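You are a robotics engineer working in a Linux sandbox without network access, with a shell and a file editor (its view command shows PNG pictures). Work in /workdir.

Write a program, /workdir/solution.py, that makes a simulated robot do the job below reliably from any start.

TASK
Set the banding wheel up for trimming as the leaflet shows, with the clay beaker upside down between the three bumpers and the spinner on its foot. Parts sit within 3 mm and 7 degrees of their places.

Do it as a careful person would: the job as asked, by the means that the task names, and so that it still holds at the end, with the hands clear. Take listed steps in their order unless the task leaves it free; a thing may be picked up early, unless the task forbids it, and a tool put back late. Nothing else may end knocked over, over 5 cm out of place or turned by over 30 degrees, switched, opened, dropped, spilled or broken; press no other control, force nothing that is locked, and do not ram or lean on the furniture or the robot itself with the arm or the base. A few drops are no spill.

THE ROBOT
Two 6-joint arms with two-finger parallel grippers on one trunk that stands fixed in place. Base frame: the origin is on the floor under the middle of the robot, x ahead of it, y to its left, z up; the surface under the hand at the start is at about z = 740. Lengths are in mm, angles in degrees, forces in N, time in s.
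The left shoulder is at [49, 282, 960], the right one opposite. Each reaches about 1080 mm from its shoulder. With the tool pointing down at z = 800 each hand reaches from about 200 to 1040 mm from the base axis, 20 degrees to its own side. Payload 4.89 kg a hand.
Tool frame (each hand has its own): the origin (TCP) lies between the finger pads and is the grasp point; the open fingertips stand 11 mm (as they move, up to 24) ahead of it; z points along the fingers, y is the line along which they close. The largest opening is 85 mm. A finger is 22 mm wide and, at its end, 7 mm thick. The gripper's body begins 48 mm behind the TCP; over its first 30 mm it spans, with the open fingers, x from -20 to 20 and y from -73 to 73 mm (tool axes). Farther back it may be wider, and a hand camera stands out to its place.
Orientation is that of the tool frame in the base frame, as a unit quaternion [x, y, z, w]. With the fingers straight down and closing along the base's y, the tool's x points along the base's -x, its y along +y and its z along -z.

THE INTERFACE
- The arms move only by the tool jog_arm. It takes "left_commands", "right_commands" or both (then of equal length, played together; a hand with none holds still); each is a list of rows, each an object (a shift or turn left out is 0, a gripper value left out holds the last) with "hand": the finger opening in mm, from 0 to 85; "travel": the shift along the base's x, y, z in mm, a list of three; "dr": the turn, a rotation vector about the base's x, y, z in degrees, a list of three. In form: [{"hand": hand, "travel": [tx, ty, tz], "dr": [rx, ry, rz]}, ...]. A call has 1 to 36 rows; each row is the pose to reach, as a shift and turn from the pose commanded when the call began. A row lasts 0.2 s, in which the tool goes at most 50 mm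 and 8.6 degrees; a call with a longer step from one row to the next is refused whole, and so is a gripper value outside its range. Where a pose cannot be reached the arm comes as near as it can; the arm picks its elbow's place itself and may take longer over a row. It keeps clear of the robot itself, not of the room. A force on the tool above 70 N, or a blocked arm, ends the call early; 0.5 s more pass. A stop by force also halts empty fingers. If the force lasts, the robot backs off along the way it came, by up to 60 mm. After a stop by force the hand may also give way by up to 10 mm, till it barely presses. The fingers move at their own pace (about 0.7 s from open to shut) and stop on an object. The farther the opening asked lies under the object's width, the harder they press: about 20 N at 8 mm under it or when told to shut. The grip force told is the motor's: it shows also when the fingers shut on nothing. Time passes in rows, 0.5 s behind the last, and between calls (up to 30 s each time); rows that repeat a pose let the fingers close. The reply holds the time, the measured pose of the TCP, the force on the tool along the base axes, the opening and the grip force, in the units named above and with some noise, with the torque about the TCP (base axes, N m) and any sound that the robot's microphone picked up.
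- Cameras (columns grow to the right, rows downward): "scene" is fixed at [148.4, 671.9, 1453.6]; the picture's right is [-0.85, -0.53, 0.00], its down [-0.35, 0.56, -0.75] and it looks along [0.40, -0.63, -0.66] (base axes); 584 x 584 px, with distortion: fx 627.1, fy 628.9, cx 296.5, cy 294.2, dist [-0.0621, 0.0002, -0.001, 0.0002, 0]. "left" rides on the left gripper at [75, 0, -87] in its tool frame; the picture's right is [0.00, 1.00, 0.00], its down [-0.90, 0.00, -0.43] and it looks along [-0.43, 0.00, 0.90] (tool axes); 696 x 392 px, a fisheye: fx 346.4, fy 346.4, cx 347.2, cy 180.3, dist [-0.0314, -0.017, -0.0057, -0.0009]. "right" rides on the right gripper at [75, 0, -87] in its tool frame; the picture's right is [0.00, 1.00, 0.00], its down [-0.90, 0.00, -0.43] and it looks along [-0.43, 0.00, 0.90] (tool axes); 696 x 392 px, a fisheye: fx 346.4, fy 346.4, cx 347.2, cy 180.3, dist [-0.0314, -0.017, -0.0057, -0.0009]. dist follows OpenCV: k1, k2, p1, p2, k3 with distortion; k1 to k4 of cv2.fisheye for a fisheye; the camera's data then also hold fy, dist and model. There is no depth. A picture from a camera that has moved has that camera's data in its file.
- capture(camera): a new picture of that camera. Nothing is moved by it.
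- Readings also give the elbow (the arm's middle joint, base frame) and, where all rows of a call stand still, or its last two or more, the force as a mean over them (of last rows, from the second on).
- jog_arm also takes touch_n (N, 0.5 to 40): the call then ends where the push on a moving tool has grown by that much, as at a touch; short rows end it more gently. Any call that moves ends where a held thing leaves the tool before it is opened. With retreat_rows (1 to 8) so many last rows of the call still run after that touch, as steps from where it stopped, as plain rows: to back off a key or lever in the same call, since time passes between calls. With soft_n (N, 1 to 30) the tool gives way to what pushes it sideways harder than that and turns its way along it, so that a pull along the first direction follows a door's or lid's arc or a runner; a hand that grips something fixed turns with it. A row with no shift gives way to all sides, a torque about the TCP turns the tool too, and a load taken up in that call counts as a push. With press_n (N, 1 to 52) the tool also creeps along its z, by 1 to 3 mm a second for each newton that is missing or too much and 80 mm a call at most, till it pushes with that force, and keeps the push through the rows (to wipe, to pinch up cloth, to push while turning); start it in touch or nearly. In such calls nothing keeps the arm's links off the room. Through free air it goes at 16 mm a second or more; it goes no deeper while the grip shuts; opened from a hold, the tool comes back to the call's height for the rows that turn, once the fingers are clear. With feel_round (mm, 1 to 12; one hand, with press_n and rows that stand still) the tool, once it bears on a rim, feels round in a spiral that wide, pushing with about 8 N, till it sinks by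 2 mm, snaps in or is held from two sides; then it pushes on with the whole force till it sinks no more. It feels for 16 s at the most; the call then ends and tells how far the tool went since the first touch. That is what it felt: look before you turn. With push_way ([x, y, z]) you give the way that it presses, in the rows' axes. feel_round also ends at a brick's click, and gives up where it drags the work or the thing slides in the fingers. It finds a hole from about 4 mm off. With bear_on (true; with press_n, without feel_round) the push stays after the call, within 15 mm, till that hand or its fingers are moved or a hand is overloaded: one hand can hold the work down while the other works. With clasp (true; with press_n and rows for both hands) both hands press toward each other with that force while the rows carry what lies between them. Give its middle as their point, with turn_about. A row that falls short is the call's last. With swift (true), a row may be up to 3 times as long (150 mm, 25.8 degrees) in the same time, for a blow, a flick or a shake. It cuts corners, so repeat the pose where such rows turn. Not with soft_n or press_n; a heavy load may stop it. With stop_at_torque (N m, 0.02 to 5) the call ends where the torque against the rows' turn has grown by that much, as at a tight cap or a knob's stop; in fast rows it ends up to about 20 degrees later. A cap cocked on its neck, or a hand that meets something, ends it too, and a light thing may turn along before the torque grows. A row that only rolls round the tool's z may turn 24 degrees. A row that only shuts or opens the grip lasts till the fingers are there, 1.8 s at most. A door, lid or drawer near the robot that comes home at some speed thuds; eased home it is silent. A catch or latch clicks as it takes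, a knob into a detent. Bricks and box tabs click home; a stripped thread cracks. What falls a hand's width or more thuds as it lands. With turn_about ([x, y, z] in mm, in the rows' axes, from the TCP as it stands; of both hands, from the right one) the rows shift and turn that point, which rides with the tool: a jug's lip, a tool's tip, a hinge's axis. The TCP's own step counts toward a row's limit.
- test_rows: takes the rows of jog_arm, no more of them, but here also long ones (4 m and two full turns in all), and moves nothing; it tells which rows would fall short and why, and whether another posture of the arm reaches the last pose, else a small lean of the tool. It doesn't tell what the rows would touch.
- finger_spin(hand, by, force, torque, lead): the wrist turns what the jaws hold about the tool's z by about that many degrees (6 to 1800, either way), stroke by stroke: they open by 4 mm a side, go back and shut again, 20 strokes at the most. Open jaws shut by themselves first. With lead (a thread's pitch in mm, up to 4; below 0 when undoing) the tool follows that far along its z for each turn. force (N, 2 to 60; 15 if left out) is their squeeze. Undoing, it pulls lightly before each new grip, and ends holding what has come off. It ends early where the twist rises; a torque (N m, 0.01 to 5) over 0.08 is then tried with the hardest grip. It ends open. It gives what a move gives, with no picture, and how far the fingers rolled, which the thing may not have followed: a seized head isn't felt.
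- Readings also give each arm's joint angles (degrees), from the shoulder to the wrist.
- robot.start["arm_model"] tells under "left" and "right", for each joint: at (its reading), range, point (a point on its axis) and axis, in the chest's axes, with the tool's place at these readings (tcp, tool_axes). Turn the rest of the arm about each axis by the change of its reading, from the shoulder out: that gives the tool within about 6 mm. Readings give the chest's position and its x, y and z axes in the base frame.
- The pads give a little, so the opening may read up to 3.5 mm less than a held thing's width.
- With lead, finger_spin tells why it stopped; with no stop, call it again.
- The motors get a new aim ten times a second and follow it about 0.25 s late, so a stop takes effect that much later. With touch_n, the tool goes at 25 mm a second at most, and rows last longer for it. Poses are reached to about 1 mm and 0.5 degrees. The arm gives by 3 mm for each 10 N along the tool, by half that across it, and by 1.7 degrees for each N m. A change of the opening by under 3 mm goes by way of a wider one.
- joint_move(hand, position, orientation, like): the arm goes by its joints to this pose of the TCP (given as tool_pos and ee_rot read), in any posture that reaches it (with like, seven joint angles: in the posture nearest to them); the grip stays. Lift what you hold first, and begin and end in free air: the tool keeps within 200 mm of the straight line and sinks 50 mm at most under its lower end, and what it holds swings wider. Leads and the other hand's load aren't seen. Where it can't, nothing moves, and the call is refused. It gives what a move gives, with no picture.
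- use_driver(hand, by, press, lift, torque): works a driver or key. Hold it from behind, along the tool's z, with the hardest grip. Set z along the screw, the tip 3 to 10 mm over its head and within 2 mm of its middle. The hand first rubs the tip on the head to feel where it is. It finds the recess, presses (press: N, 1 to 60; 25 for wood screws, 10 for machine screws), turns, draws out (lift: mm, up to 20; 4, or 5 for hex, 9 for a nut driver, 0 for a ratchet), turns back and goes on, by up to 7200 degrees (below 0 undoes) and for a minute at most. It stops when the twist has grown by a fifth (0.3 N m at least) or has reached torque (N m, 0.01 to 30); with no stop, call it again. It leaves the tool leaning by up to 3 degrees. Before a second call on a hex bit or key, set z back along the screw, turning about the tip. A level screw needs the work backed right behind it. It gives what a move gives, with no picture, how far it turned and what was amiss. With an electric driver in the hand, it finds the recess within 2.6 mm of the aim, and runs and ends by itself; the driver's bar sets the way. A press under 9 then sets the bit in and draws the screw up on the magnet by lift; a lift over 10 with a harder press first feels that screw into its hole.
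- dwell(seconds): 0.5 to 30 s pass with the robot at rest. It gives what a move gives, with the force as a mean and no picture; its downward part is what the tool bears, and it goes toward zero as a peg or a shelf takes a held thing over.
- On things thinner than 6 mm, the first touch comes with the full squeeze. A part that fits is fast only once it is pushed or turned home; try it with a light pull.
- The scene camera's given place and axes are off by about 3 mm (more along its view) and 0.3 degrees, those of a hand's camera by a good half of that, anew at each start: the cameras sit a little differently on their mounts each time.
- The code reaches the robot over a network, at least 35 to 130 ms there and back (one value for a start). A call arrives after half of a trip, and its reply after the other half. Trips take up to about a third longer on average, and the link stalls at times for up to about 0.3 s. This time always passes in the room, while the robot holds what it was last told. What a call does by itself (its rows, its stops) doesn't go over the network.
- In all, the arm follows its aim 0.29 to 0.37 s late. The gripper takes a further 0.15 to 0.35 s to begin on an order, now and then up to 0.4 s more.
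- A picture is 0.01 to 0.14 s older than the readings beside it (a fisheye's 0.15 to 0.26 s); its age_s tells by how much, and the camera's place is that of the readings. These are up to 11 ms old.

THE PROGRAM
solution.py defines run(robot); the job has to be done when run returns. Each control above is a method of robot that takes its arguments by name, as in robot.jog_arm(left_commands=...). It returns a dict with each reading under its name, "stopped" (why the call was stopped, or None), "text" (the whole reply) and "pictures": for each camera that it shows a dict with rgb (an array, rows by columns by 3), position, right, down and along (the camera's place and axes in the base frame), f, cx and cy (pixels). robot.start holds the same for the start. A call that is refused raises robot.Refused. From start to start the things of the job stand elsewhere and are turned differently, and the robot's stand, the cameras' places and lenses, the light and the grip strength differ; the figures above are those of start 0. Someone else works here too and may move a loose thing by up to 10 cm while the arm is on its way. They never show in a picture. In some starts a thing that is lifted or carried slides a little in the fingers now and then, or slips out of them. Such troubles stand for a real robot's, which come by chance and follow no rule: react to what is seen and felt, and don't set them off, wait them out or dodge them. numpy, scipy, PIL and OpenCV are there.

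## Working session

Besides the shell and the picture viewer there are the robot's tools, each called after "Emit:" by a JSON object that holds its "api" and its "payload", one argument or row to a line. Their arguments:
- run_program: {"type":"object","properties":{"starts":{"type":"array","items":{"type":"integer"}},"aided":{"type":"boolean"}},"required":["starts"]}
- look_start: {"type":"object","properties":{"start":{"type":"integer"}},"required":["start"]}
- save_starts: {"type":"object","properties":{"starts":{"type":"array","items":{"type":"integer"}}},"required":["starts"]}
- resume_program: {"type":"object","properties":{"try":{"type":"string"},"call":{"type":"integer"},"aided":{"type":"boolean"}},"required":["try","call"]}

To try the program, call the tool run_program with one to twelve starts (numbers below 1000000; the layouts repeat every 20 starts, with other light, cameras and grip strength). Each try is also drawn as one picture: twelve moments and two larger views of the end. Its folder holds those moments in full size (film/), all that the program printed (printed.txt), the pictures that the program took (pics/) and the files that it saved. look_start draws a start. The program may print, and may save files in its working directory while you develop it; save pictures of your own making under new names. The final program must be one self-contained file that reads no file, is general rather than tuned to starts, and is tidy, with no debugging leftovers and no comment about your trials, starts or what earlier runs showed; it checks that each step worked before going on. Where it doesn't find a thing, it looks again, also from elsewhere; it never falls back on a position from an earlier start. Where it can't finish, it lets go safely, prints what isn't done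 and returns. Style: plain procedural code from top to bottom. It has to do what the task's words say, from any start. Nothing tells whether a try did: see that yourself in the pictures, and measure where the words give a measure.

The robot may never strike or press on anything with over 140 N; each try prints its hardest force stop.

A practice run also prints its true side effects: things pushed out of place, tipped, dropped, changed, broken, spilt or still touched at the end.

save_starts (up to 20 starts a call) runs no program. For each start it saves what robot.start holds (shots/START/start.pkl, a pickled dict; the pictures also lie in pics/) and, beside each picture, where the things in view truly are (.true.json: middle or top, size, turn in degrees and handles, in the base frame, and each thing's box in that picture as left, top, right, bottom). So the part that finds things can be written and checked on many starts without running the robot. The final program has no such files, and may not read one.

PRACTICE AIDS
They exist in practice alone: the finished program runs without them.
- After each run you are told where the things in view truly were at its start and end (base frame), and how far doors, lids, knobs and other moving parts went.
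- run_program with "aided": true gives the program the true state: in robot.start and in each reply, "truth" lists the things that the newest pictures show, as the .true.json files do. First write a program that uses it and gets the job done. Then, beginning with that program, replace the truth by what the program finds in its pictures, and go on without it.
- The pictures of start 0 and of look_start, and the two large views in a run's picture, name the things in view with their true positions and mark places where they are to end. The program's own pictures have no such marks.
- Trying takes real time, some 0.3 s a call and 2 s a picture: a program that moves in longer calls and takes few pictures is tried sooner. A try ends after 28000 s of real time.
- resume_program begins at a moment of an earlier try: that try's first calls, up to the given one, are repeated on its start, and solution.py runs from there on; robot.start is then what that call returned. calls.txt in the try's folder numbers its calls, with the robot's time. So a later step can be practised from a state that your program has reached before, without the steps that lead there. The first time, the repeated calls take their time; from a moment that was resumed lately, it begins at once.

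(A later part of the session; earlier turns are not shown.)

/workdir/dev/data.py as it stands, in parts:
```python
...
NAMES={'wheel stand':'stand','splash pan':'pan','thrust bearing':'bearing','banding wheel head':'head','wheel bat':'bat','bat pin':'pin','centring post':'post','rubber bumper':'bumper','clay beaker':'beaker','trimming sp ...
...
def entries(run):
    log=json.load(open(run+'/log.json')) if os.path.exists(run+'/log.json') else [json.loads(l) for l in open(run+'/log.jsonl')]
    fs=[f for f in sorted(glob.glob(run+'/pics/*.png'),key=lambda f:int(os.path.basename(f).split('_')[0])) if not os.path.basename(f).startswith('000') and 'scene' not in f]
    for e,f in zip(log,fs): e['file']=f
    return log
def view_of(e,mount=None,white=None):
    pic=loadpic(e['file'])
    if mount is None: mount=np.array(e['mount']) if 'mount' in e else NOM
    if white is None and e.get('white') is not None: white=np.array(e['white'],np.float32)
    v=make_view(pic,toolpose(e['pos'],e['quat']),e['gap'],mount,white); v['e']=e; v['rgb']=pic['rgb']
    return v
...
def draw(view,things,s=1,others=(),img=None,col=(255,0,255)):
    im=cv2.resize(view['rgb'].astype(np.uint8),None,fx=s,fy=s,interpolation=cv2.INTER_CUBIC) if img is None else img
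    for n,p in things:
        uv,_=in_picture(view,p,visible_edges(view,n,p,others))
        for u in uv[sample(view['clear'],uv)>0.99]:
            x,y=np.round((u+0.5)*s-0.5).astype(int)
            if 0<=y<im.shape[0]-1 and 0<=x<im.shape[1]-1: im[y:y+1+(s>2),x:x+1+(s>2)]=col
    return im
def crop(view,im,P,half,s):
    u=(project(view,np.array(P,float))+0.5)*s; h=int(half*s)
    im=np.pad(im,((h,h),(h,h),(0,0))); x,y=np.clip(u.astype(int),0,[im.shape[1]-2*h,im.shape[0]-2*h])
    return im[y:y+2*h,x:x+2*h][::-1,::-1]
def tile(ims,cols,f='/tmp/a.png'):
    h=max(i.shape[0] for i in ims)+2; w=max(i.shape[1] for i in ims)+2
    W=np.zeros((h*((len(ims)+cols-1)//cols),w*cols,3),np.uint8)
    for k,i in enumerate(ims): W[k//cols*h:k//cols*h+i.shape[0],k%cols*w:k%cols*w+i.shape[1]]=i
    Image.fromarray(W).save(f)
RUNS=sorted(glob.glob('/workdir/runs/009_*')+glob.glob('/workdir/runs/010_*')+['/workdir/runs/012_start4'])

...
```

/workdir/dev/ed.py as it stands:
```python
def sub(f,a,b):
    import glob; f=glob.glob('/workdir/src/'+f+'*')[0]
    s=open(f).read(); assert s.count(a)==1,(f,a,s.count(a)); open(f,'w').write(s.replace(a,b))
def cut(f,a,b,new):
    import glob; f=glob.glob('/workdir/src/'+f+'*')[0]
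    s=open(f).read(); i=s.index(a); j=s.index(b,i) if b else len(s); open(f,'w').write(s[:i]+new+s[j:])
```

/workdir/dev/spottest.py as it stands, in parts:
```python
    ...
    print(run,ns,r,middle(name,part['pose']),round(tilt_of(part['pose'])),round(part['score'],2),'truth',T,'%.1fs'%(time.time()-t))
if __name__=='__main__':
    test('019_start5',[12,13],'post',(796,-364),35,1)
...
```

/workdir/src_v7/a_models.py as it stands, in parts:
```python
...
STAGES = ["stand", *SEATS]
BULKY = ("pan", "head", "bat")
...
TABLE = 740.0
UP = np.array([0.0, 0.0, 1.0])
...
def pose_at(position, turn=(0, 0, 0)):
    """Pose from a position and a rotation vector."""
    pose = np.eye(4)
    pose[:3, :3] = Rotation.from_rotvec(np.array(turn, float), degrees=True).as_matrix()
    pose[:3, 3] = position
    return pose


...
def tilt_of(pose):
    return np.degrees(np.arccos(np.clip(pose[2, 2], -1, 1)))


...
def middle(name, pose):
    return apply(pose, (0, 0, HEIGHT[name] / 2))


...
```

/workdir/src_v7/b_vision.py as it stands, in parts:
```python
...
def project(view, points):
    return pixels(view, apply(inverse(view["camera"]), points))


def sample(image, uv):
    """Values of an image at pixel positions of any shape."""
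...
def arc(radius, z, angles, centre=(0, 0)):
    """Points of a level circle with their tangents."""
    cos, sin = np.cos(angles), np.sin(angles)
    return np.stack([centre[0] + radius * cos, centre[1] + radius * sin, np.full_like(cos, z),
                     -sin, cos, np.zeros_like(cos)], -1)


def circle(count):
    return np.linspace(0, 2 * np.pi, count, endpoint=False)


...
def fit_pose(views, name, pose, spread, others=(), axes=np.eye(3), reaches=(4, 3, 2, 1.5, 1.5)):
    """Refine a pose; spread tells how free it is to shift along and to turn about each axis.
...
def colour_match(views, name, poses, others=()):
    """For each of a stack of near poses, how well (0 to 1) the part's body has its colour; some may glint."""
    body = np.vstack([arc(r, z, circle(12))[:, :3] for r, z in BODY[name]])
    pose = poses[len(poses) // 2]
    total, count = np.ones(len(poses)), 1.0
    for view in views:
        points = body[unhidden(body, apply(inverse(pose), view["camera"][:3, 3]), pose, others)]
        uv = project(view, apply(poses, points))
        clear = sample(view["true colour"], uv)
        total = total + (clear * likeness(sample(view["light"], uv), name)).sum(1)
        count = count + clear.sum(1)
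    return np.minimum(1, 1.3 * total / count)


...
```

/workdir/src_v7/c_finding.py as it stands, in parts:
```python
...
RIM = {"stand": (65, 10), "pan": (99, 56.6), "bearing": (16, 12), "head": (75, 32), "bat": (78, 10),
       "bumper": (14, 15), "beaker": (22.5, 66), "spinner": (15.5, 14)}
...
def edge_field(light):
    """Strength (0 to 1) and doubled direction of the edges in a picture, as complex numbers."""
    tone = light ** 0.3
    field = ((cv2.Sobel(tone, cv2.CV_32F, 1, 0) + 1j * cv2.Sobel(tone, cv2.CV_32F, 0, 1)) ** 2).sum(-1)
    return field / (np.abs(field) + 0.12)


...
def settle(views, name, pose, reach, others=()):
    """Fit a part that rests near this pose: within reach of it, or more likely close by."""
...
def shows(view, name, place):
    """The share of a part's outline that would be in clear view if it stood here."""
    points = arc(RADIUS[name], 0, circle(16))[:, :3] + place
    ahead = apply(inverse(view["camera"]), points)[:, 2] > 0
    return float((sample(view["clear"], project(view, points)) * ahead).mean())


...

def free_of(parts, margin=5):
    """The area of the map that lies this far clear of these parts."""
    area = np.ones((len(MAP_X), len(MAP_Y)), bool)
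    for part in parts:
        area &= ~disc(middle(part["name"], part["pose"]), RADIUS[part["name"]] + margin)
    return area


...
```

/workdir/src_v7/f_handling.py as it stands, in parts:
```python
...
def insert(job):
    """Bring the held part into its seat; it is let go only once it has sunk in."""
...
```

View /tmp/a.png

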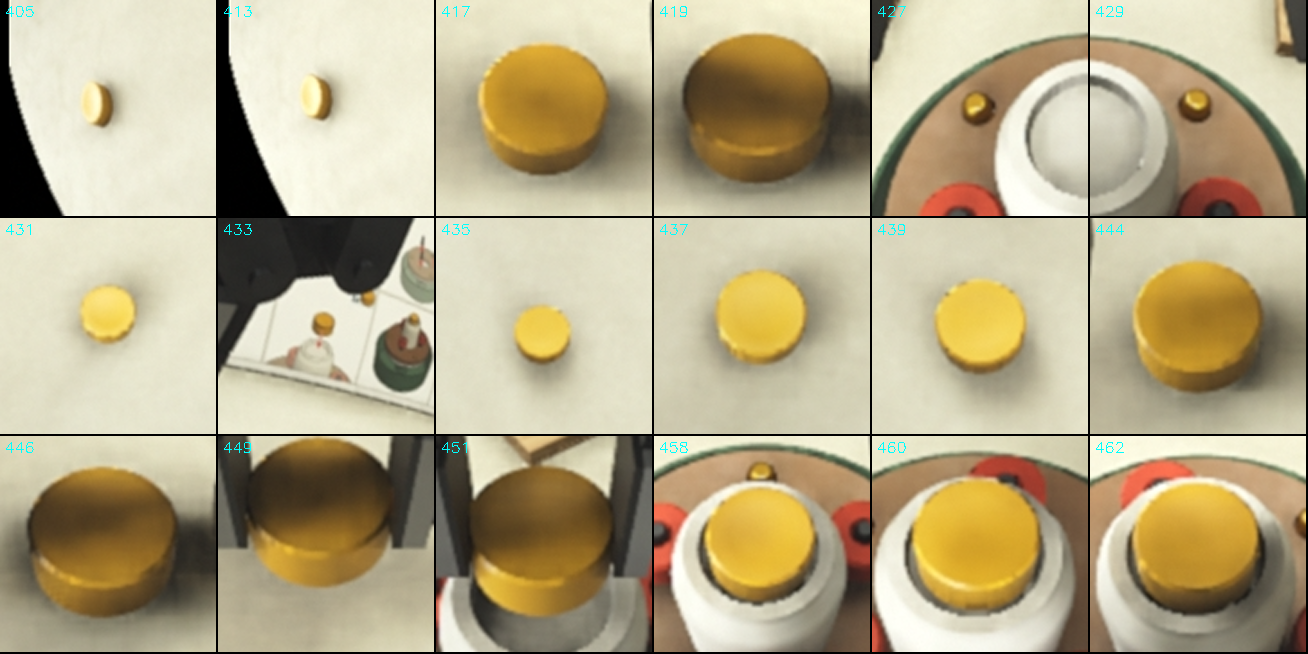

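```bash
cd /workdir && python3 - <<'EOF'
import sys; sys.path.insert(0,'dev')
from ed import *
sub('c','''def free_of(parts, margin=5):''','''def rim_support(views, name, guesses, blur):
    """How well the blurred edges of the pictures follow a part's rim; a guess is its middle and its lean."""
    turns = Rotation.from_rotvec(guesses[:, 3:] @ np.eye(3)[:2], degrees=True).as_matrix()
    rims = guesses[:, None, :3] + arc(RIM[name][0], 0, circle(24))[:, :3] @ np.swapaxes(turns, 1, 2)
    support = 0
    for view in views:
        field = edge_field(view["light"]) * view["clear"]
        uv = project(view, rims)
        along = (np.roll(uv, 1, 1) - np.roll(uv, -1, 1)) @ (1, 1j)
        across = -np.exp(2j * np.angle(along))
        for component in (np.real, np.imag):
            image = cv2.GaussianBlur(component(field).astype(np.float32), (0, 0), blur)
            support = support + (sample(image, uv) * component(across)).mean(1)
    return support


def find_askew(views, name, place, others):
    """The pose of a bulky part that has come to lie on others near this place, and how well it shows.

    Random guesses at its rim are narrowed down round by round.
    """
    chance = np.random.default_rng(len(views))
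    guesses = (*place[:2], TABLE + 75, 0, 0) + chance.uniform(-1, 1, (150000, 5)) * (80, 80, 55, 70, 70)
    for blur in (8, 6, 4.5, 3.5, 2.5, 2):
        support = np.concatenate([rim_support(views, name, some, blur) for some in np.array_split(guesses, 5)])
        ranked = guesses[np.argsort(-support)]
        best = ranked[np.sort(np.unique(np.round(ranked / 12), axis=0, return_index=True)[1])[:int(25 * blur ** 2)]]
        guesses = np.vstack([best] + [best + chance.normal(0, 0.6 * blur, best.shape) for _ in range(40)])
    fits = []
    for guess in best[:6]:
        pose = pose_at(guess[:3], (*guess[3:], 0)) @ pose_at(-RIM[name][1] * UP)
        pose = fit_pose(views, name, pose, (6, 6, 6, 6, 6, 0), others, reaches=(9, 6, 4, 3))[0]
        fits.append(settle(views, name, pose, 2, others))
    return max(fits, key=lambda fit: fit[1])


def free_of(parts, margin=5):''')
sub('b','''    total, count = np.ones(len(poses)), 1.0
    for view in views:
        points = body''','''    total, count = np.ones(len(poses)), 1.0
    # The head is of bright metal: where it leans, it takes on the colours round it.
    for view in [] if name == "head" and tilt_of(pose) > 20 else views:
        points = body''')
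EOF
cd dev && cat > askew.py <<'EOF'
from data import *
cv2.setNumThreads(1)
def test(run,I,name):
    L=entries('/workdir/runs/'+run); V=[view_of(L[i]) for i in I]; e=L[I[-1]]
    others=[(p[0],np.array(p[1])) for p in e['parts'] if p[3] and p[0]!=name and STAGES.index(p[0])<STAGES.index(name)]
    t0=time.time(); pose,s=find_askew(V,name,np.array(e['parts'][0][1])[:3,3],others)
    t=[t for t in e['truth'] if NAMES.get(t['name'])==name]
    print(run,I,name,'%.0fs'%(time.time()-t0),middle(name,pose),'tilt %.0f score %.2f'%(tilt_of(pose),s),t and (t[0]['centre'],t[0]['tilt']),flush=True)
    return [crop(v,draw(v,[(name,pose)],1.3,others),middle(name,pose),130,1.3) for v in V[:2]]
if __name__=='__main__':
    ims=[]
    for I in([55,56,57],[50,51],[52,53,54],[91,92,93]): ims+=test('032_start185',I,'head')
    tile(ims,4)
EOF
OMP_NUM_THREADS=1 python3 askew.py
```

```text
032_start185 [55, 56, 57] head 5s [772.85  13.71 812.9 ] tilt 47 score 0.28 ([776.0, 15.0, 816.0], 51)
032_start185 [50, 51] head 4s [782.65  19.42 819.27] tilt 31 score 0.27 ([776.0, 15.0, 816.0], 51)
032_start185 [52, 53, 54] head 5s [786.5   18.01 817.72] tilt 34 score 0.24 ([776.0, 15.0, 816.0], 51)
032_start185 [91, 92, 93] head 6s [774.68  16.03 815.78] tilt 51 score 0.76 ([775.0, 16.0, 816.0], 51)
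```

View /tmp/a.png

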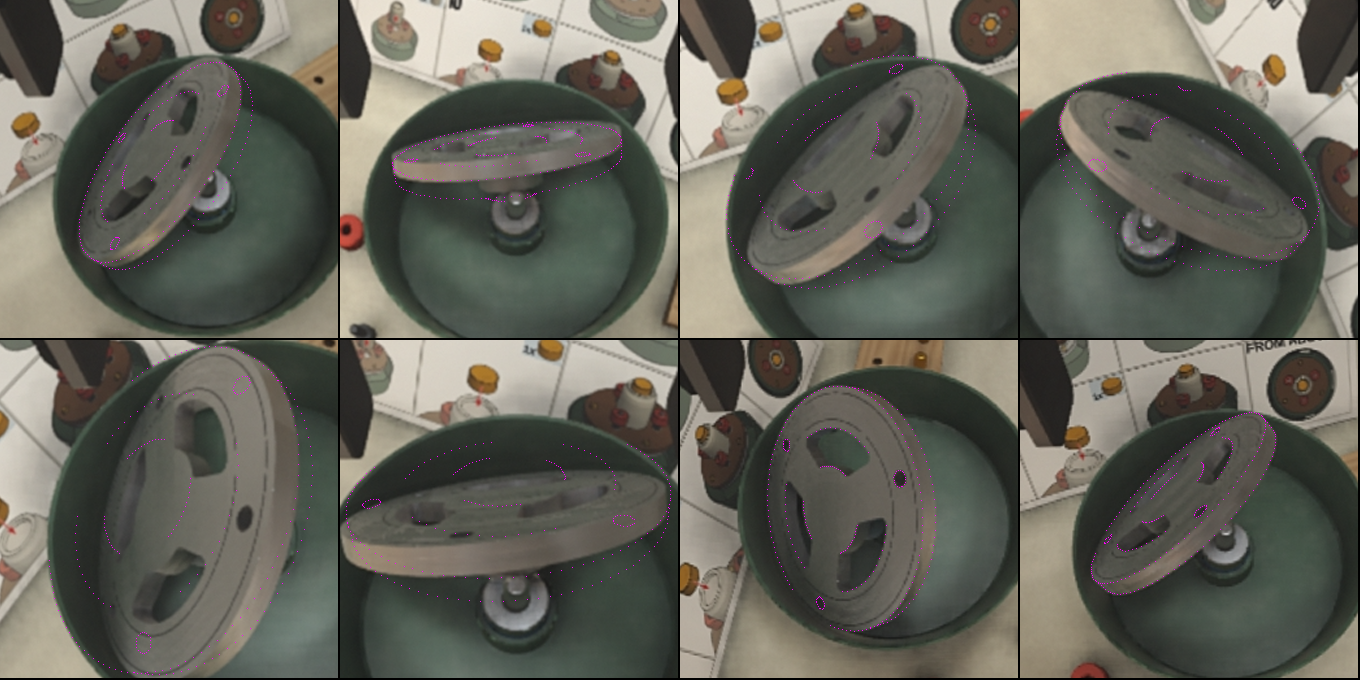

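```bash
cd /workdir && python3 - <<'EOF'
import sys; sys.path.insert(0,'dev')
from ed import *
cut('c','def rim_support(','def free_of(','''def rim_support(views, name, guesses, blur):
    """How well the blurred edges of the pictures follow a part's rim; a guess is its middle and its lean."""
    turns = Rotation.from_rotvec(guesses[:, 3:] @ np.eye(3)[:2], degrees=True).as_matrix()
    spokes = arc(RIM[name][0], 0, circle(24))[:, :3] @ np.swapaxes(turns, 1, 2)
    upper = guesses[:, None, :3] + spokes
    support = 0
    for view in views:
        field = edge_field(view["light"]) * view["clear"]
        image = cv2.GaussianBlur(np.dstack([field.real, field.imag]).astype(np.float32), (0, 0), blur)
        facing = ((view["camera"][:3, 3] - upper) * spokes).sum(-1) > 0
        for edge, shown in ((upper, 1), (upper - PLATE * turns[:, None, :, 2], facing)):
            uv = project(view, edge)
            along = np.exp(2j * np.angle((np.roll(uv, 1, 1) - np.roll(uv, -1, 1)) @ (1, 1j)))
            support = support + (shown * np.abs(sample(image, uv) @ (1, 1j)) ** -0.5 * 0 if False else 0)
            crossing = -(sample(image, uv) @ (1, 1j) / along).real
            support = support + (shown * np.sqrt(np.maximum(crossing, 0))).mean(1)
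    return support


def find_askew(views, name, place, others):
    """The pose of a bulky part that has come to lie on others near this place, and how well it shows.

    Random guesses at its rim are narrowed down round by round.
    """
    chance = np.random.default_rng(len(views))
    guesses = (*place[:2], TABLE + 75, 0, 0) + chance.uniform(-1, 1, (150000, 5)) * (80, 80, 55, 70, 70)
    for blur in (8, 6, 4.5, 3.5, 2.5, 2):
        support = np.concatenate([rim_support(views, name, some, blur) for some in np.array_split(guesses, 5)])
        ranked = guesses[np.argsort(-support)]
        best = ranked[np.sort(np.unique(np.round(ranked / 12), axis=0, return_index=True)[1])[:int(25 * blur ** 2)]]
        guesses = np.vstack([best] + [best + chance.normal(0, 0.6 * blur, best.shape) for _ in range(40)])
    fits = []
    while len(best) and len(fits) < 6:
        pose = pose_at(best[0, :3], (*best[0, 3:], 0)) @ pose_at(-RIM[name][1] * UP)
        pose = fit_pose(views, name, pose, (6, 6, 6, 6, 6, 0), others)[0]
        fits.append(settle(views, name, pose, 2, others))
        best = best[np.linalg.norm(best - best[0], axis=1) > 9]
    return max(fits, key=lambda fit: fit[1])


''')
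sub('c','''            support = support + (shown * np.abs(sample(image, uv) @ (1, 1j)) ** -0.5 * 0 if False else 0)
''','')
sub('c','''PEG = 9
''','''PEG, PLATE = 9, 10
''')
EOF
cd dev && cat >> askew.py <<'EOF'
    for run in('032_start181','032_start188'):
        L=entries('/workdir/runs/'+run)
        for name in BULKY:
            I=[i for i,e in enumerate(L) if e['tag']=='look_at' and any(p[0]==name and p[3] for p in e['parts'])][:2]
            test(run,I,name)
EOF
OMP_NUM_THREADS=1 python3 askew.py
```

```text
032_start185 [55, 56, 57] head 9s [775.44  15.33 816.31] tilt 52 score 0.72 ([776.0, 15.0, 816.0], 51)
032_start185 [50, 51] head 6s [775.53  14.97 815.99] tilt 51 score 0.78 ([776.0, 15.0, 816.0], 51)
032_start185 [52, 53, 54] head 9s [775.68  15.37 816.16] tilt 51 score 0.82 ([776.0, 15.0, 816.0], 51)
032_start185 [91, 92, 93] head 9s [774.68  16.03 815.78] tilt 51 score 0.77 ([775.0, 16.0, 816.0], 51)
032_start181 [32, 33] pan 5s [374.52  16.96 787.46] tilt 1 score 0.80 ([374.0, 17.0, 788.0], 0)
032_start181 [55, 56] head 6s [374.55  16.96 818.04] tilt 0 score 0.83 ([375.0, 17.0, 818.0], 0)
032_start181 [106, 107] bat 7s [432.61   5.97 737.14] tilt 60 score 0.83 ([374.0, 17.0, 839.0], 0)
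032_start188 [24, 25] pan 6s [405.23 -13.88 787.23] tilt 0 score 0.85 ([406.0, -14.0, 788.0], 0)
032_start188 [47, 48] head 6s [406.32 -13.77 817.74] tilt 0 score 0.84 ([406.0, -14.0, 818.0], 0)
032_start188 [97, 98] bat 7s [421.94 -28.23 794.1 ] tilt 41 score 0.35 ([407.0, -14.0, 839.0], 0)
```

```bash
cd /workdir; cmp final_v7.py solution.py && echo same; wc -l solution.py src/*.py; diff -r src src_v7 | head -120; ls
```

```text
same
  1667 solution.py
   175 src/a_models.py
   293 src/b_vision.py
   334 src/c_finding.py
   230 src/d_motion.py
   242 src/e_looking.py
   423 src/f_handling.py
  3364 total
diff -r src/b_vision.py src_v7/b_vision.py
251,252c251
<     # The head is of bright metal: where it leans, it takes on the colours round it.
<     for view in [] if name == "head" and tilt_of(pose) > 20 else views:
---
>     for view in views:
diff -r src/c_finding.py src_v7/c_finding.py
14c14
< PEG, PLATE = 9, 10
---
> PEG = 9
260,298d259
< 
< 
< def rim_support(views, name, guesses, blur):
<     """How well the blurred edges of the pictures follow a part's rim; a guess is its middle and its lean."""
<     turns = Rotation.from_rotvec(guesses[:, 3:] @ np.eye(3)[:2], degrees=True).as_matrix()
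<     spokes = arc(RIM[name][0], 0, circle(24))[:, :3] @ np.swapaxes(turns, 1, 2)
<     upper = guesses[:, None, :3] + spokes
<     support = 0
<     for view in views:
<         field = edge_field(view["light"]) * view["clear"]
<         image = cv2.GaussianBlur(np.dstack([field.real, field.imag]).astype(np.float32), (0, 0), blur)
<         facing = ((view["camera"][:3, 3] - upper) * spokes).sum(-1) > 0
<         for edge, shown in ((upper, 1), (upper - PLATE * turns[:, None, :, 2], facing)):
<             uv = project(view, edge)
<             along = np.exp(2j * np.angle((np.roll(uv, 1, 1) - np.roll(uv, -1, 1)) @ (1, 1j)))
<             crossing = -(sample(image, uv) @ (1, 1j) / along).real
<             support = support + (shown * np.sqrt(np.maximum(crossing, 0))).mean(1)
<     return support
< 
< 
< def find_askew(views, name, place, others):
<     """The pose of a bulky part that has come to lie on others near this place, and how well it shows.
< 
<     Random guesses at its rim are narrowed down round by round.
<     """
<     chance = np.random.default_rng(len(views))
<     guesses = (*place[:2], TABLE + 75, 0, 0) + chance.uniform(-1, 1, (150000, 5)) * (80, 80, 55, 70, 70)
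<     for blur in (8, 6, 4.5, 3.5, 2.5, 2):
<         support = np.concatenate([rim_support(views, name, some, blur) for some in np.array_split(guesses, 5)])
<         ranked = guesses[np.argsort(-support)]
<         best = ranked[np.sort(np.unique(np.round(ranked / 12), axis=0, return_index=True)[1])[:int(25 * blur ** 2)]]
<         guesses = np.vstack([best] + [best + chance.normal(0, 0.6 * blur, best.shape) for _ in range(40)])
<     fits = []
<     while len(best) and len(fits) < 6:
<         pose = pose_at(best[0, :3], (*best[0, 3:], 0)) @ pose_at(-RIM[name][1] * UP)
<         pose = fit_pose(views, name, pose, (6, 6, 6, 6, 6, 0), others)[0]
<         fits.append(settle(views, name, pose, 2, others))
<         best = best[np.linalg.norm(best - best[0], axis=1) > 9]
<     return max(fits, key=lambda fit: fit[1])
dev
final_v6.py
final_v7.py
pics
runs
shots
solution.py
src
src_v1
src_v2
src_v3
src_v4
src_v5
src_v6
src_v7
start0
```

```bash
cd /workdir; cat src/a_models.py src/c_finding.py
```

```text
"""Set the banding wheel up for trimming, in the order of the leaflet.

Lengths are in mm and angles in degrees.  The pose of a part or of a tool is a
4 x 4 matrix; a part's origin is the middle of its foot and its z is its axis.
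"""
import cv2
import numpy as np
from scipy import ndimage
from scipy.spatial.transform import Rotation

# ---------------------------------------------------------------- the parts

# Outlines (radius, height) of the turned parts, from the foot outward and up.
PROFILE = {
    "stand": [(0, 0), (65, 0), (65, 10), (63.7, 11), (17, 14), (17, 48.2), (15, 50),
              (6, 50), (6, 80), (3.7, 83.2), (0, 83.2)],
    "pan": [(17.8, 0), (88, 0), (92.8, 2), (100, 56.6), (97, 56.6), (89, 6), (86, 3),
            (21.5, 3), (21.5, 23), (20.5, 24), (17.8, 24), (17.8, 0)],
    "bearing": [(7, 0), (15.2, 0), (15.9, 0.7), (15.9, 11.3), (15.2, 12), (7, 12), (7, 0)],
    "head": [(0, 0), (20, 0), (20, 22), (75, 22), (75, 32), (0, 32)],
    "pin": [(0, 0), (3, 0), (4, 1.5), (4, 9), (6, 9), (6, 22.3), (4.2, 25), (0, 25)],
    "bat": [(20.7, 0), (78, 0), (78, 10), (20.7, 10), (20.7, 0)],
    "post": [(0, 0), (3, 0), (4, 1.5), (4, 9), (7, 9), (7, 23), (4, 23), (4, 41), (2.8, 43), (0, 43)],
    "bumper": [(5, 0), (13, 0), (14, 1.4), (14, 14.6), (13, 16), (6, 16), (5, 15.4), (5, 0)],
    "beaker": [(0, 0), (28, 0), (28, 51), (26.5, 58.4), (22.5, 66), (18, 66), (18, 62), (0, 62)],
    "spinner": [(0, 0), (15.5, 0), (15.5, 12.6), (14.1, 14), (0, 14)],
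    "board": [(0, 0), (25, 0), (25, 15), (0, 15)],
}
# Corners of the outline that show as a sharp line also where they are no silhouette.
CREASES = {"stand": [4, 5, 9], "bearing": [5], "head": [4], "bat": [2, 3], "beaker": [4, 5]}
PIN_CIRCLE = 63.0
POST_CIRCLE = 43.0
# Holes in the top face: (circle they lie on, angle of the first of three, radius).
HOLES = {"head": [(PIN_CIRCLE, 0, 4.2)], "bat": [(PIN_CIRCLE, 0, 6.8), (POST_CIRCLE, 60, 4.45)]}
# Arcs of the head's three windows: (radius, half of the angle that they span).
WINDOWS = {"head": [(27, 27), (50, 36)]}
THIRDS = (0, 120, 240)
# Where a part goes: (its base, distance from the base's axis, first angle, height of its foot, depth of the fit).
SEATS = {"pan": ("stand", 0, 0, 20, 63), "bearing": ("pan", 0, 0, 30, 33), "head": ("pan", 0, 0, 42, 21),
         "pin": ("head", PIN_CIRCLE, 0, 23, 9), "bat": ("head", 0, 0, 32, 16),
         "post": ("bat", POST_CIRCLE, 60, 1, 9), "bumper": ("bat", POST_CIRCLE, 60, 24, 20),
         "beaker": ("bat", 0, 0, 10, 34), "spinner": ("beaker", 0, 0, 62, 4)}
STAGES = ["stand", *SEATS]
BULKY = ("pan", "head", "bat")
SLENDER = ("pin", "post")
SQUAT = ("bearing", "bumper", "spinner")
# Rings (radius, height) on which a part shows its own colour.
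BODY = {"stand": [(35, 13), (55, 11)], "pan": [(40, 3), (70, 3)], "bearing": [(11.5, 12)], "head": [(56, 32)],
        "pin": [(1.5, 4), (2.5, 13), (2.5, 20)], "bat": [(30, 10), (53, 10)], "post": [(3.5, 16), (1, 28), (1, 38)],
        "bumper": [(10, 15)], "beaker": [(12, 62), (20, 50)], "spinner": [(9, 13)]}
# Colours against the table's, as ranges of log(red / green), log(blue / green) and log(brightness).
COLOUR = {"stand": [(-0.6, -0.14), (0.12, 0.6), (-1.8, 0.1)],
          "pan": [(-0.5, -0.1), (-0.2, 0.07), (-1.8, 0.0)],
          "bearing": [(-0.1, 0.06), (-0.05, 0.2), (-1.4, 0.8)],
          "head": [(-0.14, 0.02), (0.0, 0.22), (-1.0, 1.0)],
          "pin": [(0.06, 0.45), (-1.2, -0.3), (-2.5, 0.4)],
          "bat": [(0.11, 0.4), (-0.3, 0.04), (-1.4, -0.05)],
          "post": [(-0.12, 0.08), (-0.08, 0.25), (-3.0, -0.7)],
          "bumper": [(0.4, 1.4), (-0.3, 0.12), (-1.8, 0.05)],
          "beaker": [(-0.04, 0.06), (-0.04, 0.14), (-0.9, 1.0)],
          "spinner": [(0.0, 0.4), (-1.4, -0.28), (-1.6, 0.6)],
          "wood": [(0.09, 0.35), (-0.4, -0.1), (-1.3, 0.2)],
          "table": [(-0.03, 0.05), (-0.08, 0.05), (-0.8, 1.0)]}
# Edges of an open finger as its camera sees them, in the tool frame: (from, to, points to use).
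FINGER_EDGES = [((9.7, 43, 9.5), (9.7, 49.3, 9.5), 8), ((8.2, 42.03, 9.5), (-7.7, 42.03, 9.5), 14),
                ((-9.7, 42.03, 7.5), (-9.7, 42.03, -25.5), 20), ((9.7, 50.3, 8.5), (9.7, 50.3, 2.5), 6),
                ((9.7, 45.2, 6.5), (9.7, 45.2, -23.5), 14)]

HEIGHT = {name: max(z for _, z in outline) for name, outline in PROFILE.items()}
RADIUS = {name: max(r for r, _ in outline) for name, outline in PROFILE.items()}

TABLE = 740.0
UP = np.array([0.0, 0.0, 1.0])
CELL = 0.25
SECTION = {}


# ---------------------------------------------------------------- geometry

def heading(angle):
    return np.array([np.cos(np.radians(angle)), np.sin(np.radians(angle)), 0.0])


def pose_at(position, turn=(0, 0, 0)):
    """Pose from a position and a rotation vector."""
    pose = np.eye(4)
    pose[:3, :3] = Rotation.from_rotvec(np.array(turn, float), degrees=True).as_matrix()
    pose[:3, 3] = position
    return pose


def upright(xy, z, yaw=0.0):
    return pose_at((xy[0], xy[1], z), (0, 0, yaw))


def shifted(pose, shift):
    return pose_at(shift) @ pose


def apply(pose, points):
    """Points carried by a pose, or by each of a stack of poses."""
    shift = pose[:3, 3] if pose.ndim == 2 else pose[:, None, :3, 3]
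    return np.asarray(points, float) @ np.swapaxes(pose[..., :3, :3], -1, -2) + shift


def inverse(pose):
    return np.linalg.inv(pose)


def yaw_of(pose):
    return np.degrees(np.arctan2(pose[1, 0], pose[0, 0]))


def tilt_of(pose):
    return np.degrees(np.arccos(np.clip(pose[2, 2], -1, 1)))


def tilt_axis(pose):
    """The level axis about which a pose is tilted."""
    return heading(np.degrees(np.arctan2(pose[0, 2], -pose[1, 2])))


def wrap(angle, period=360):
    return (angle + period / 2) % period - period / 2


def flat_distance(a, b):
    return float(np.hypot(a[0] - b[0], a[1] - b[1]))


def middle(name, pose):
    return apply(pose, (0, 0, HEIGHT[name] / 2))


def waist(name, pose):
    """The middle of a part's thickest stretch."""
    return apply(pose, (0, 0, 16)) if name in SLENDER else middle(name, pose)


def seats_on_base(name):
    """The places of a part's foot, in the frame of its base."""
    _, distance, angle, height, _ = SEATS[name]
    return [distance * heading(angle + third) + height * UP for third in (THIRDS if distance else (0,))]


def depth_in(name, points):
    """How deep points (in the part's frame) lie in the part; below 0 outside."""
    margin = 20
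    if name not in SECTION:
        shape = (int((HEIGHT[name] + 2 * margin) / CELL), int((RADIUS[name] + margin) / CELL))
        solid = np.zeros(shape, np.uint8)
        cv2.fillPoly(solid, [np.round((np.array(PROFILE[name]) + (0, margin)) / CELL).astype(np.int32)], 1)
        SECTION[name] = CELL * (ndimage.distance_transform_edt(solid) - ndimage.distance_transform_edt(1 - solid))
    table = SECTION[name]
    row = np.clip(np.round((points[..., 2] + margin) / CELL), 0, table.shape[0] - 1).astype(int)
    col = np.clip(np.round(np.hypot(points[..., 0], points[..., 1]) / CELL), 0, table.shape[1] - 1).astype(int)
    return table[row, col]


def fingertip(gap):
    """How far the fingertips stand ahead of the TCP at this opening."""
    return np.sqrt(57.5 ** 2 - (gap / 2 - 5.5) ** 2) - 33


def gripper_blocks(gap):
    """Convex blocks in the tool frame, each as two end faces (z, half width in x, y from, y to)."""
    tip, y = fingertip(gap), gap / 2
    blocks = []
    for faces in ([(tip, 11, y, y + 7.5), (tip - 38, 11, y, y + 14)],
                  [(tip - 35, 14, y + 3, y + 29), (tip - 56, 20, y, y + 31)],
                  [(tip - 46, 20, y + 3, y + 31), (-78, 20, 6, 64)]):
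        blocks.append(faces)
        blocks.append([(z, x, -b, -a) for z, x, a, b in faces])
    blocks.append([(-48, 20, -14, 14), (-78, 30, -38, 38)])
    return blocks
# ---------------------------------------------------------------- finding the parts

COUNT = {"stand": 1, "pan": 1, "head": 1, "bat": 1, "beaker": 1, "spinner": 1, "bumper": 3,
         "pin": 3, "post": 3, "bearing": 1}
# The ring (radius, height) by which a part is known from above.
RIM = {"stand": (65, 10), "pan": (99, 56.6), "bearing": (16, 12), "head": (75, 32), "bat": (78, 10),
       "bumper": (14, 15), "beaker": (22.5, 66), "spinner": (15.5, 14)}
LIKELY, FOUND, SURE = 0.3, 0.42, 0.62
FLOORS = {"pan": 3, "head": 32, "bat": 10}
# The tilts at which a part may come to rest: first the usual ones, then those after a fall.
TILTS = {"stand": [(0,)], "pan": [(0,), (6, 14)], "head": [(0,), (6, 14)], "bat": [(0,), (6, 14)],
         "pin": [(0,), (90, 180), (60, 120)], "post": [(0,), (90, 180), (70, 110)], "beaker": [(0,), (90,)],
         "bearing": [(0,), (25, 50, 90)], "bumper": [(0,), (25, 50, 90)], "spinner": [(0,), (25, 50, 90)]}
PEG, PLATE = 9, 10
BOARD_TOP = TABLE + HEIGHT["board"]
BOARD_SIZE, LEAFLET_SIZE = (200, 80), (430, 200)
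BAT_REST = TABLE + 18
# Nearer to the robot than this, the hands cannot work.
NEAREST = 245
MAP_CELL = 2.0
MAP_X, MAP_Y = np.arange(180, 1100, MAP_CELL), np.arange(-760, 760, MAP_CELL)


def table_grid(z):
    return np.stack(np.broadcast_arrays(MAP_X[:, None], MAP_Y, float(z)), -1)


def on_map(image, points):
    """Values of a map of the table under these points."""
    row = np.clip(np.round((points[..., 0] - MAP_X[0]) / MAP_CELL), 0, len(MAP_X) - 1).astype(int)
    col = np.clip(np.round((points[..., 1] - MAP_Y[0]) / MAP_CELL), 0, len(MAP_Y) - 1).astype(int)
    return image[row, col]


def laid_flat(view, z):
    """The picture laid on the level plane at z: (window of the map, light, how well it is seen)."""
    eye = view["camera"][:3, 3]
    reach = 1.2 * (eye[2] - z)
    window = np.ix_(np.abs(MAP_X - eye[0]) < reach, np.abs(MAP_Y - eye[1]) < reach)
    points = table_grid(z)[window]
    uv = project(view, points)
    steepness = (eye[2] - z) / np.linalg.norm(points - eye, axis=-1)
    weight = (sample(view["clear"], uv) > 0.99) * np.clip((steepness - 0.64) / 0.16, 0, 1)
    return window, sample(view["light"], uv), weight.astype(np.float32)


def edge_field(light):
    """Strength (0 to 1) and doubled direction of the edges in a picture, as complex numbers."""
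    tone = light ** 0.3
    field = ((cv2.Sobel(tone, cv2.CV_32F, 1, 0) + 1j * cv2.Sobel(tone, cv2.CV_32F, 0, 1)) ** 2).sum(-1)
    return field / (np.abs(field) + 0.12)


def ring_kernel(inner, outer):
    """A soft ring on the map that sums to 1, and the doubled direction from its middle."""
    cells = np.arange(-int(outer / MAP_CELL) - 1, int(outer / MAP_CELL) + 2)
    offset = cells + 1j * cells[:, None]
    radius = MAP_CELL * np.abs(offset)
    ring = np.clip(1 - np.abs(radius - np.clip(radius, inner, outer)) / MAP_CELL, 0, 1)
    return ring / ring.sum(), np.exp(2j * np.angle(offset))


def spread_over(image, kernel):
    return cv2.filter2D(image.astype(np.float32), -1, kernel.astype(np.float32), borderType=cv2.BORDER_CONSTANT)


def hint_map(views, name, z):
    """How much each place looks like the part in all pictures, with its rim or its body at height z."""
    colour, shape, patch, lone, weights = np.zeros((5, len(MAP_X), len(MAP_Y)), np.float32)
    for view in views:
        window, light, weight = laid_flat(view, z)
        like = likeness(light, name) * weight
        if name in SLENDER:
            core, around = ring_kernel(0, 3)[0], ring_kernel(14, 18)[0]
            shape[window] += spread_over(weight - like, around)
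            weights[window] += spread_over(weight, core)
        else:
            radius = RIM[name][0]
            core, (rim, direction) = ring_kernel(0.6 * radius, 0.8 * radius)[0], ring_kernel(radius, radius)
            field = edge_field(light)
            for component in (np.real, np.imag):
                shape[window] += spread_over(component(field) * weight, rim * component(direction))
            weights[window] += spread_over(weight, rim)
            if name in SQUAT:
                # One that leans shows no ring, only a lone patch of edges in its colour.
                inside, around, busy = ring_kernel(0, 13)[0], ring_kernel(26, 34)[0], np.abs(field)
                patch[window] += spread_over(busy * like, inside)
                lone[window] += spread_over(busy * weight, inside) - spread_over(busy * weight, around)
        colour[window] += spread_over(like, core)
    weights += 0.2
    return (colour * (0.1 * weights + shape) + 1.5 * patch * lone) / weights ** 2


def near(mask, distance):
    """The cells of the map within this distance of the marked ones."""
    return MAP_CELL * ndimage.distance_transform_edt(~mask) <= distance if mask.any() else mask


def disc(centre, radius):
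    return np.hypot(MAP_X[:, None] - centre[0], MAP_Y - centre[1]) < radius


def wide_parts(mask, radius):
    """What is left of a map where a disc of this radius fits in."""
    return near(~near(~mask, radius), radius)


def outside_rectangle(x, y, angle, size):
    along, across = heading(angle), heading(angle + 90)
    return np.maximum(np.abs(x * along[0] + y * along[1]) - size[0] / 2,
                      np.abs(x * across[0] + y * across[1]) - size[1] / 2)


def best_rectangle(evidence, size):
    """The rectangle of this size in front of the robot that stands out most on a map, along its near half."""
    half = int(np.hypot(*size) / 2 / MAP_CELL) + 10
    cells = MAP_CELL * np.arange(-half, half + 1)
    in_front = (MAP_X[:, None] > 300) & (np.abs(MAP_Y) < 500)
    tried = []
    for angle in range(0, 180, 2):
        outside = outside_rectangle(cells[:, None], cells, angle, size)
        border = (np.abs(outside) < 14) * (cells[:, None] < 0) * -np.sign(outside)
        scores = spread_over(evidence, border + 0.06 * (outside < 0)) * in_front
        tried.append((scores.max(), angle, *np.unravel_index(scores.argmax(), scores.shape)))
    _, angle, row, col = max(tried)
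    return outside_rectangle(MAP_X[:, None] - MAP_X[row], MAP_Y - MAP_Y[col], angle, size) < 0


def map_table(views, large):
    """Maps of the table's plain face and inner area, of the parts board and of the leaflet, given the large parts."""
    bare, busy, seen, wood, seen_high = np.zeros((5, len(MAP_X), len(MAP_Y)), np.float32)
    for view in views:
        window, light, weight = laid_flat(view, TABLE)
        plain = (likeness(light, "table") > 0.5) & (np.abs(edge_field(light)) < 0.3)
        plain = ndimage.binary_opening(plain, np.ones((7, 7)))
        bare[window] += weight * plain
        busy[window] += weight * ~plain
        seen[window] += weight
        window, light, weight = laid_flat(view, BOARD_TOP)
        wood[window] += weight * likeness(light, "wood")
        seen_high[window] += weight
    covered = ~free_of(large)
    board = best_rectangle(wood / (seen_high + 0.02) * ~covered, BOARD_SIZE)
    leaflet = best_rectangle(busy / (seen + 0.02) * ~covered * ~board, LEAFLET_SIZE)
    bare = (bare > 0) & ~leaflet
    labels, _ = ndimage.label(wide_parts(bare, 11))
    face = bare & near(labels == 1 + np.bincount(labels.ravel())[1:].argmax(), 8)
    outline = cv2.convexHull(np.argwhere(face)[:, ::-1].astype(np.int32))
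    beyond = cv2.fillConvexPoly(np.ones(face.shape, np.uint8), outline, 0) > 0
    return {"face": face, "inner": ~near(beyond | leaflet, 20), "board": board, "leaflet": leaflet}


def tall_things(maps, parts, radius):
    """The leaflet, and all else of at least this radius that is neither table nor board nor one of these parts."""
    known = maps["face"] | maps["leaflet"] | near(maps["board"], 14) | ~free_of(parts, 31)
    return maps["leaflet"] | wide_parts(~known, radius)


def resting_poses(name, level, tilt):
    """The ways in which a part may rest on a surface at this tilt, with its waist over the origin."""
    poses = [pose_at((0, 0, 0), tilt * heading(angle)) for angle in np.arange(0, 360, 22.5 if tilt % 180 else 360)]
    poses = [shifted(pose, (0, 0, level - lowest(name, pose)) - waist(name, pose) * (1, 1, 0)) for pose in poses]
    if name in SLENDER and level == BOARD_TOP and tilt == 0:
        poses.append(shifted(poses[0], -PEG * UP))
    return poses


def end_for_end(name, pose):
    """A lying part turned half round on the spot."""
    return pose_at(waist(name, pose), (0, 0, 180)) @ shifted(pose, -waist(name, pose))


def lowest(name, pose):
    """Height of a part's lowest point."""
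    outline = np.array(PROFILE[name])
    return pose[2, 3] + (outline[:, 1] * pose[2, 2] - outline[:, 0] * np.hypot(pose[0, 2], pose[1, 2])).min()


def board_round(name, pose):
    """The piece of the parts board that hides the peg of a part standing in it."""
    sunk = name in SLENDER and tilt_of(pose) < 10 and abs(pose[2, 3] + PEG - BOARD_TOP) < 2
    return [("board", upright(pose[:3, 3], TABLE))] if sunk else []


def settle(views, name, pose, reach, others=()):
    """Fit a part that rests near this pose: within reach of it, or more likely close by."""
    others = [*others, *board_round(name, pose)]
    lean = 8 if abs(wrap(tilt_of(pose), 90)) > 1 else 0
    spin = 8 if name in HOLES or 1 < tilt_of(pose) < 179 else 0
    starts = peaks_of(views, name, slid(pose, 2, 0.5), others, 1)
    if reach > 2:
        starts += peaks_of(views, name, slid(pose, reach, max(0.5, reach / 10)), others, 1 + reach // 4)
    fits = []
    for start, _ in starts:
        if name in HOLES:
            start = best_of(views, name, spun(start, np.arange(-60, 60, 1.5)), others)[0]
        fits.append(fit_pose(views, name, start, (3, 3, lean * RADIUS[name] / 300, lean, lean, spin), others))
    return max(fits, key=lambda fit: fit[1] + 0.15 * (fit is fits[0]))


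def shows(view, name, place):
    """The share of a part's outline that would be in clear view if it stood here."""
    points = arc(RADIUS[name], 0, circle(16))[:, :3] + place
    ahead = apply(inverse(view["camera"]), points)[:, 2] > 0
    return float((sample(view["clear"], project(view, points)) * ahead).mean())


def locate(views, name, place, levels, others=()):
    """The pose in which the part best explains the pictures near this place, and how well it does."""
    views = [view for view in views if shows(view, name, place) > 0.4]
    views = sorted(views, key=lambda view: np.linalg.norm(view["camera"][:3, 3] - place))[:4]
    best, best_score = None, 0.0
    for rank, tilts in enumerate(TILTS[name] if views else []):
        poses = [shifted(pose, place * (1, 1, 0)) for level in levels for tilt in tilts
                 for pose in resting_poses(name, level, tilt)]
        reach = 12 if RADIUS[name] > 20 else 8
        tried = [peak for pose in poses for peak in
                 peaks_of(views, name, slid(pose, reach, 2), [*others, *board_round(name, pose)], 1 if rank else 3)]
        poses = [pose for pose, _ in sorted(tried, key=lambda entry: -entry[1])[:4]]
        poses += [end_for_end(name, pose) for pose in poses if name in SLENDER and abs(pose[2, 2]) < 0.1]
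        for pose in poses:
            pose, score = settle(views, name, pose, 2, others)
            # The beaker has the table's colour, so any straight edge looks somewhat like one that lies.
            score -= rank * (0.15 if name == "beaker" else 0.05)
            if score > best_score and not (rank and tilt_of(pose) < 3):
                best, best_score = pose, score
        if best_score > 0.8:
            break
    return best, best_score


def usual_levels(name):
    if name == "bat":
        return [BAT_REST, TABLE]
    return [TABLE, BOARD_TOP] if name in SLENDER + SQUAT else [TABLE]


def find_parts(views, name, wanted, levels, allowed, others=()):
    """Up to so many poses of this kind of part in the allowed area of the map, the surest first."""
    if not allowed.any():
        return []
    rises = (7, 18) if name in SLENDER else (RIM[name][1],)
    heights = sorted({level + rise for level in levels for rise in rises})
    maps = np.array([hint_map(views, name, z) for z in heights])
    hints = maps.max(0) * allowed * (MAP_X[:, None] > NEAREST)
    found = []
    for _ in range(wanted + 10):
        row, col = np.unravel_index(hints.argmax(), hints.shape)
        if hints[row, col] < 0.01 or sum(score > SURE for _, score in found) >= wanted:
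            break
        place = np.array([MAP_X[row], MAP_Y[col], heights[maps[:, row, col].argmax()]])
        hints[disc(place, max(14, RADIUS[name]))] = 0
        pose, score = locate(views, name, place, levels, others)
        if score > LIKELY and on_map(allowed, middle(name, pose)) and all(
                depth_in(other, apply(inverse(other_pose), waist(name, pose))) < 0 for other, other_pose in others):
            found = sorted([*found, (pose, score)], key=lambda entry: -entry[1])
            found = [entry for i, entry in enumerate(found) if all(
                flat_distance(middle(name, entry[0]), middle(name, better)) > 15 for better, _ in found[:i])]
    return found


def rim_support(views, name, guesses, blur):
    """How well the blurred edges of the pictures follow a part's rim; a guess is its middle and its lean."""
    turns = Rotation.from_rotvec(guesses[:, 3:] @ np.eye(3)[:2], degrees=True).as_matrix()
    spokes = arc(RIM[name][0], 0, circle(24))[:, :3] @ np.swapaxes(turns, 1, 2)
    upper = guesses[:, None, :3] + spokes
    support = 0
    for view in views:
        field = edge_field(view["light"]) * view["clear"]
        image = cv2.GaussianBlur(np.dstack([field.real, field.imag]).astype(np.float32), (0, 0), blur)
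        facing = ((view["camera"][:3, 3] - upper) * spokes).sum(-1) > 0
        for edge, shown in ((upper, 1), (upper - PLATE * turns[:, None, :, 2], facing)):
            uv = project(view, edge)
            along = np.exp(2j * np.angle((np.roll(uv, 1, 1) - np.roll(uv, -1, 1)) @ (1, 1j)))
            crossing = -(sample(image, uv) @ (1, 1j) / along).real
            support = support + (shown * np.sqrt(np.maximum(crossing, 0))).mean(1)
    return support


def find_askew(views, name, place, others):
    """The pose of a bulky part that has come to lie on others near this place, and how well it shows.

    Random guesses at its rim are narrowed down round by round.
    """
    chance = np.random.default_rng(len(views))
    guesses = (*place[:2], TABLE + 75, 0, 0) + chance.uniform(-1, 1, (150000, 5)) * (80, 80, 55, 70, 70)
    for blur in (8, 6, 4.5, 3.5, 2.5, 2):
        support = np.concatenate([rim_support(views, name, some, blur) for some in np.array_split(guesses, 5)])
        ranked = guesses[np.argsort(-support)]
        best = ranked[np.sort(np.unique(np.round(ranked / 12), axis=0, return_index=True)[1])[:int(25 * blur ** 2)]]
        guesses = np.vstack([best] + [best + chance.normal(0, 0.6 * blur, best.shape) for _ in range(40)])
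    fits = []
    while len(best) and len(fits) < 6:
        pose = pose_at(best[0, :3], (*best[0, 3:], 0)) @ pose_at(-RIM[name][1] * UP)
        pose = fit_pose(views, name, pose, (6, 6, 6, 6, 6, 0), others)[0]
        fits.append(settle(views, name, pose, 2, others))
        best = best[np.linalg.norm(best - best[0], axis=1) > 9]
    return max(fits, key=lambda fit: fit[1])


def free_of(parts, margin=5):
    """The area of the map that lies this far clear of these parts."""
    area = np.ones((len(MAP_X), len(MAP_Y)), bool)
    for part in parts:
        area &= ~disc(middle(part["name"], part["pose"]), RADIUS[part["name"]] + margin)
    return area


def chart(maps, parts):
    """Add the maps of what is tall and of where things may be put down, given the parts as they stood."""
    tall = tall_things(maps, [part for part in parts if part["score"] > FOUND], 24)
    for key, area in (("from board", maps["board"]), ("from tall", tall)):
        maps[key] = MAP_CELL * (ndimage.distance_transform_edt(~area) - ndimage.distance_transform_edt(area))
    # The table goes on under all parts but the bat, which has a rest.  Only amid the parts is it sure not to end.
    taken = ~free_of(parts) | maps["board"]
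    fixed = ~free_of([part for part in parts if part["name"] == "bat"]) | maps["board"] | tall
    maps["bare"] = ~wide_parts(~(maps["face"] | near(taken, 25)), 8) & ~fixed
    maps["amid"] = ~near(~np.outer(*[ndimage.binary_fill_holes(taken.any(axis)) for axis in (1, 0)]), 25)


def take_stock(views):
    """All parts that these pictures show, from the largest down, and the maps of the table."""
    parts, maps, allowed = [], None, True
    for name, wanted in COUNT.items():
        if name == "beaker":
            maps = map_table(views, parts)
            allowed = maps["inner"]
        elif name == "spinner":
            allowed = ~near(tall_things(maps, parts, 40), 12) & near(~maps["face"], 4)
        area = allowed & free_of(parts, 5 if name in SLENDER else 10)
        for pose, score in find_parts(views, name, wanted, usual_levels(name), area)[:wanted]:
            parts.append({"name": name, "pose": pose, "score": score})
    chart(maps, parts)
    return parts, maps
```

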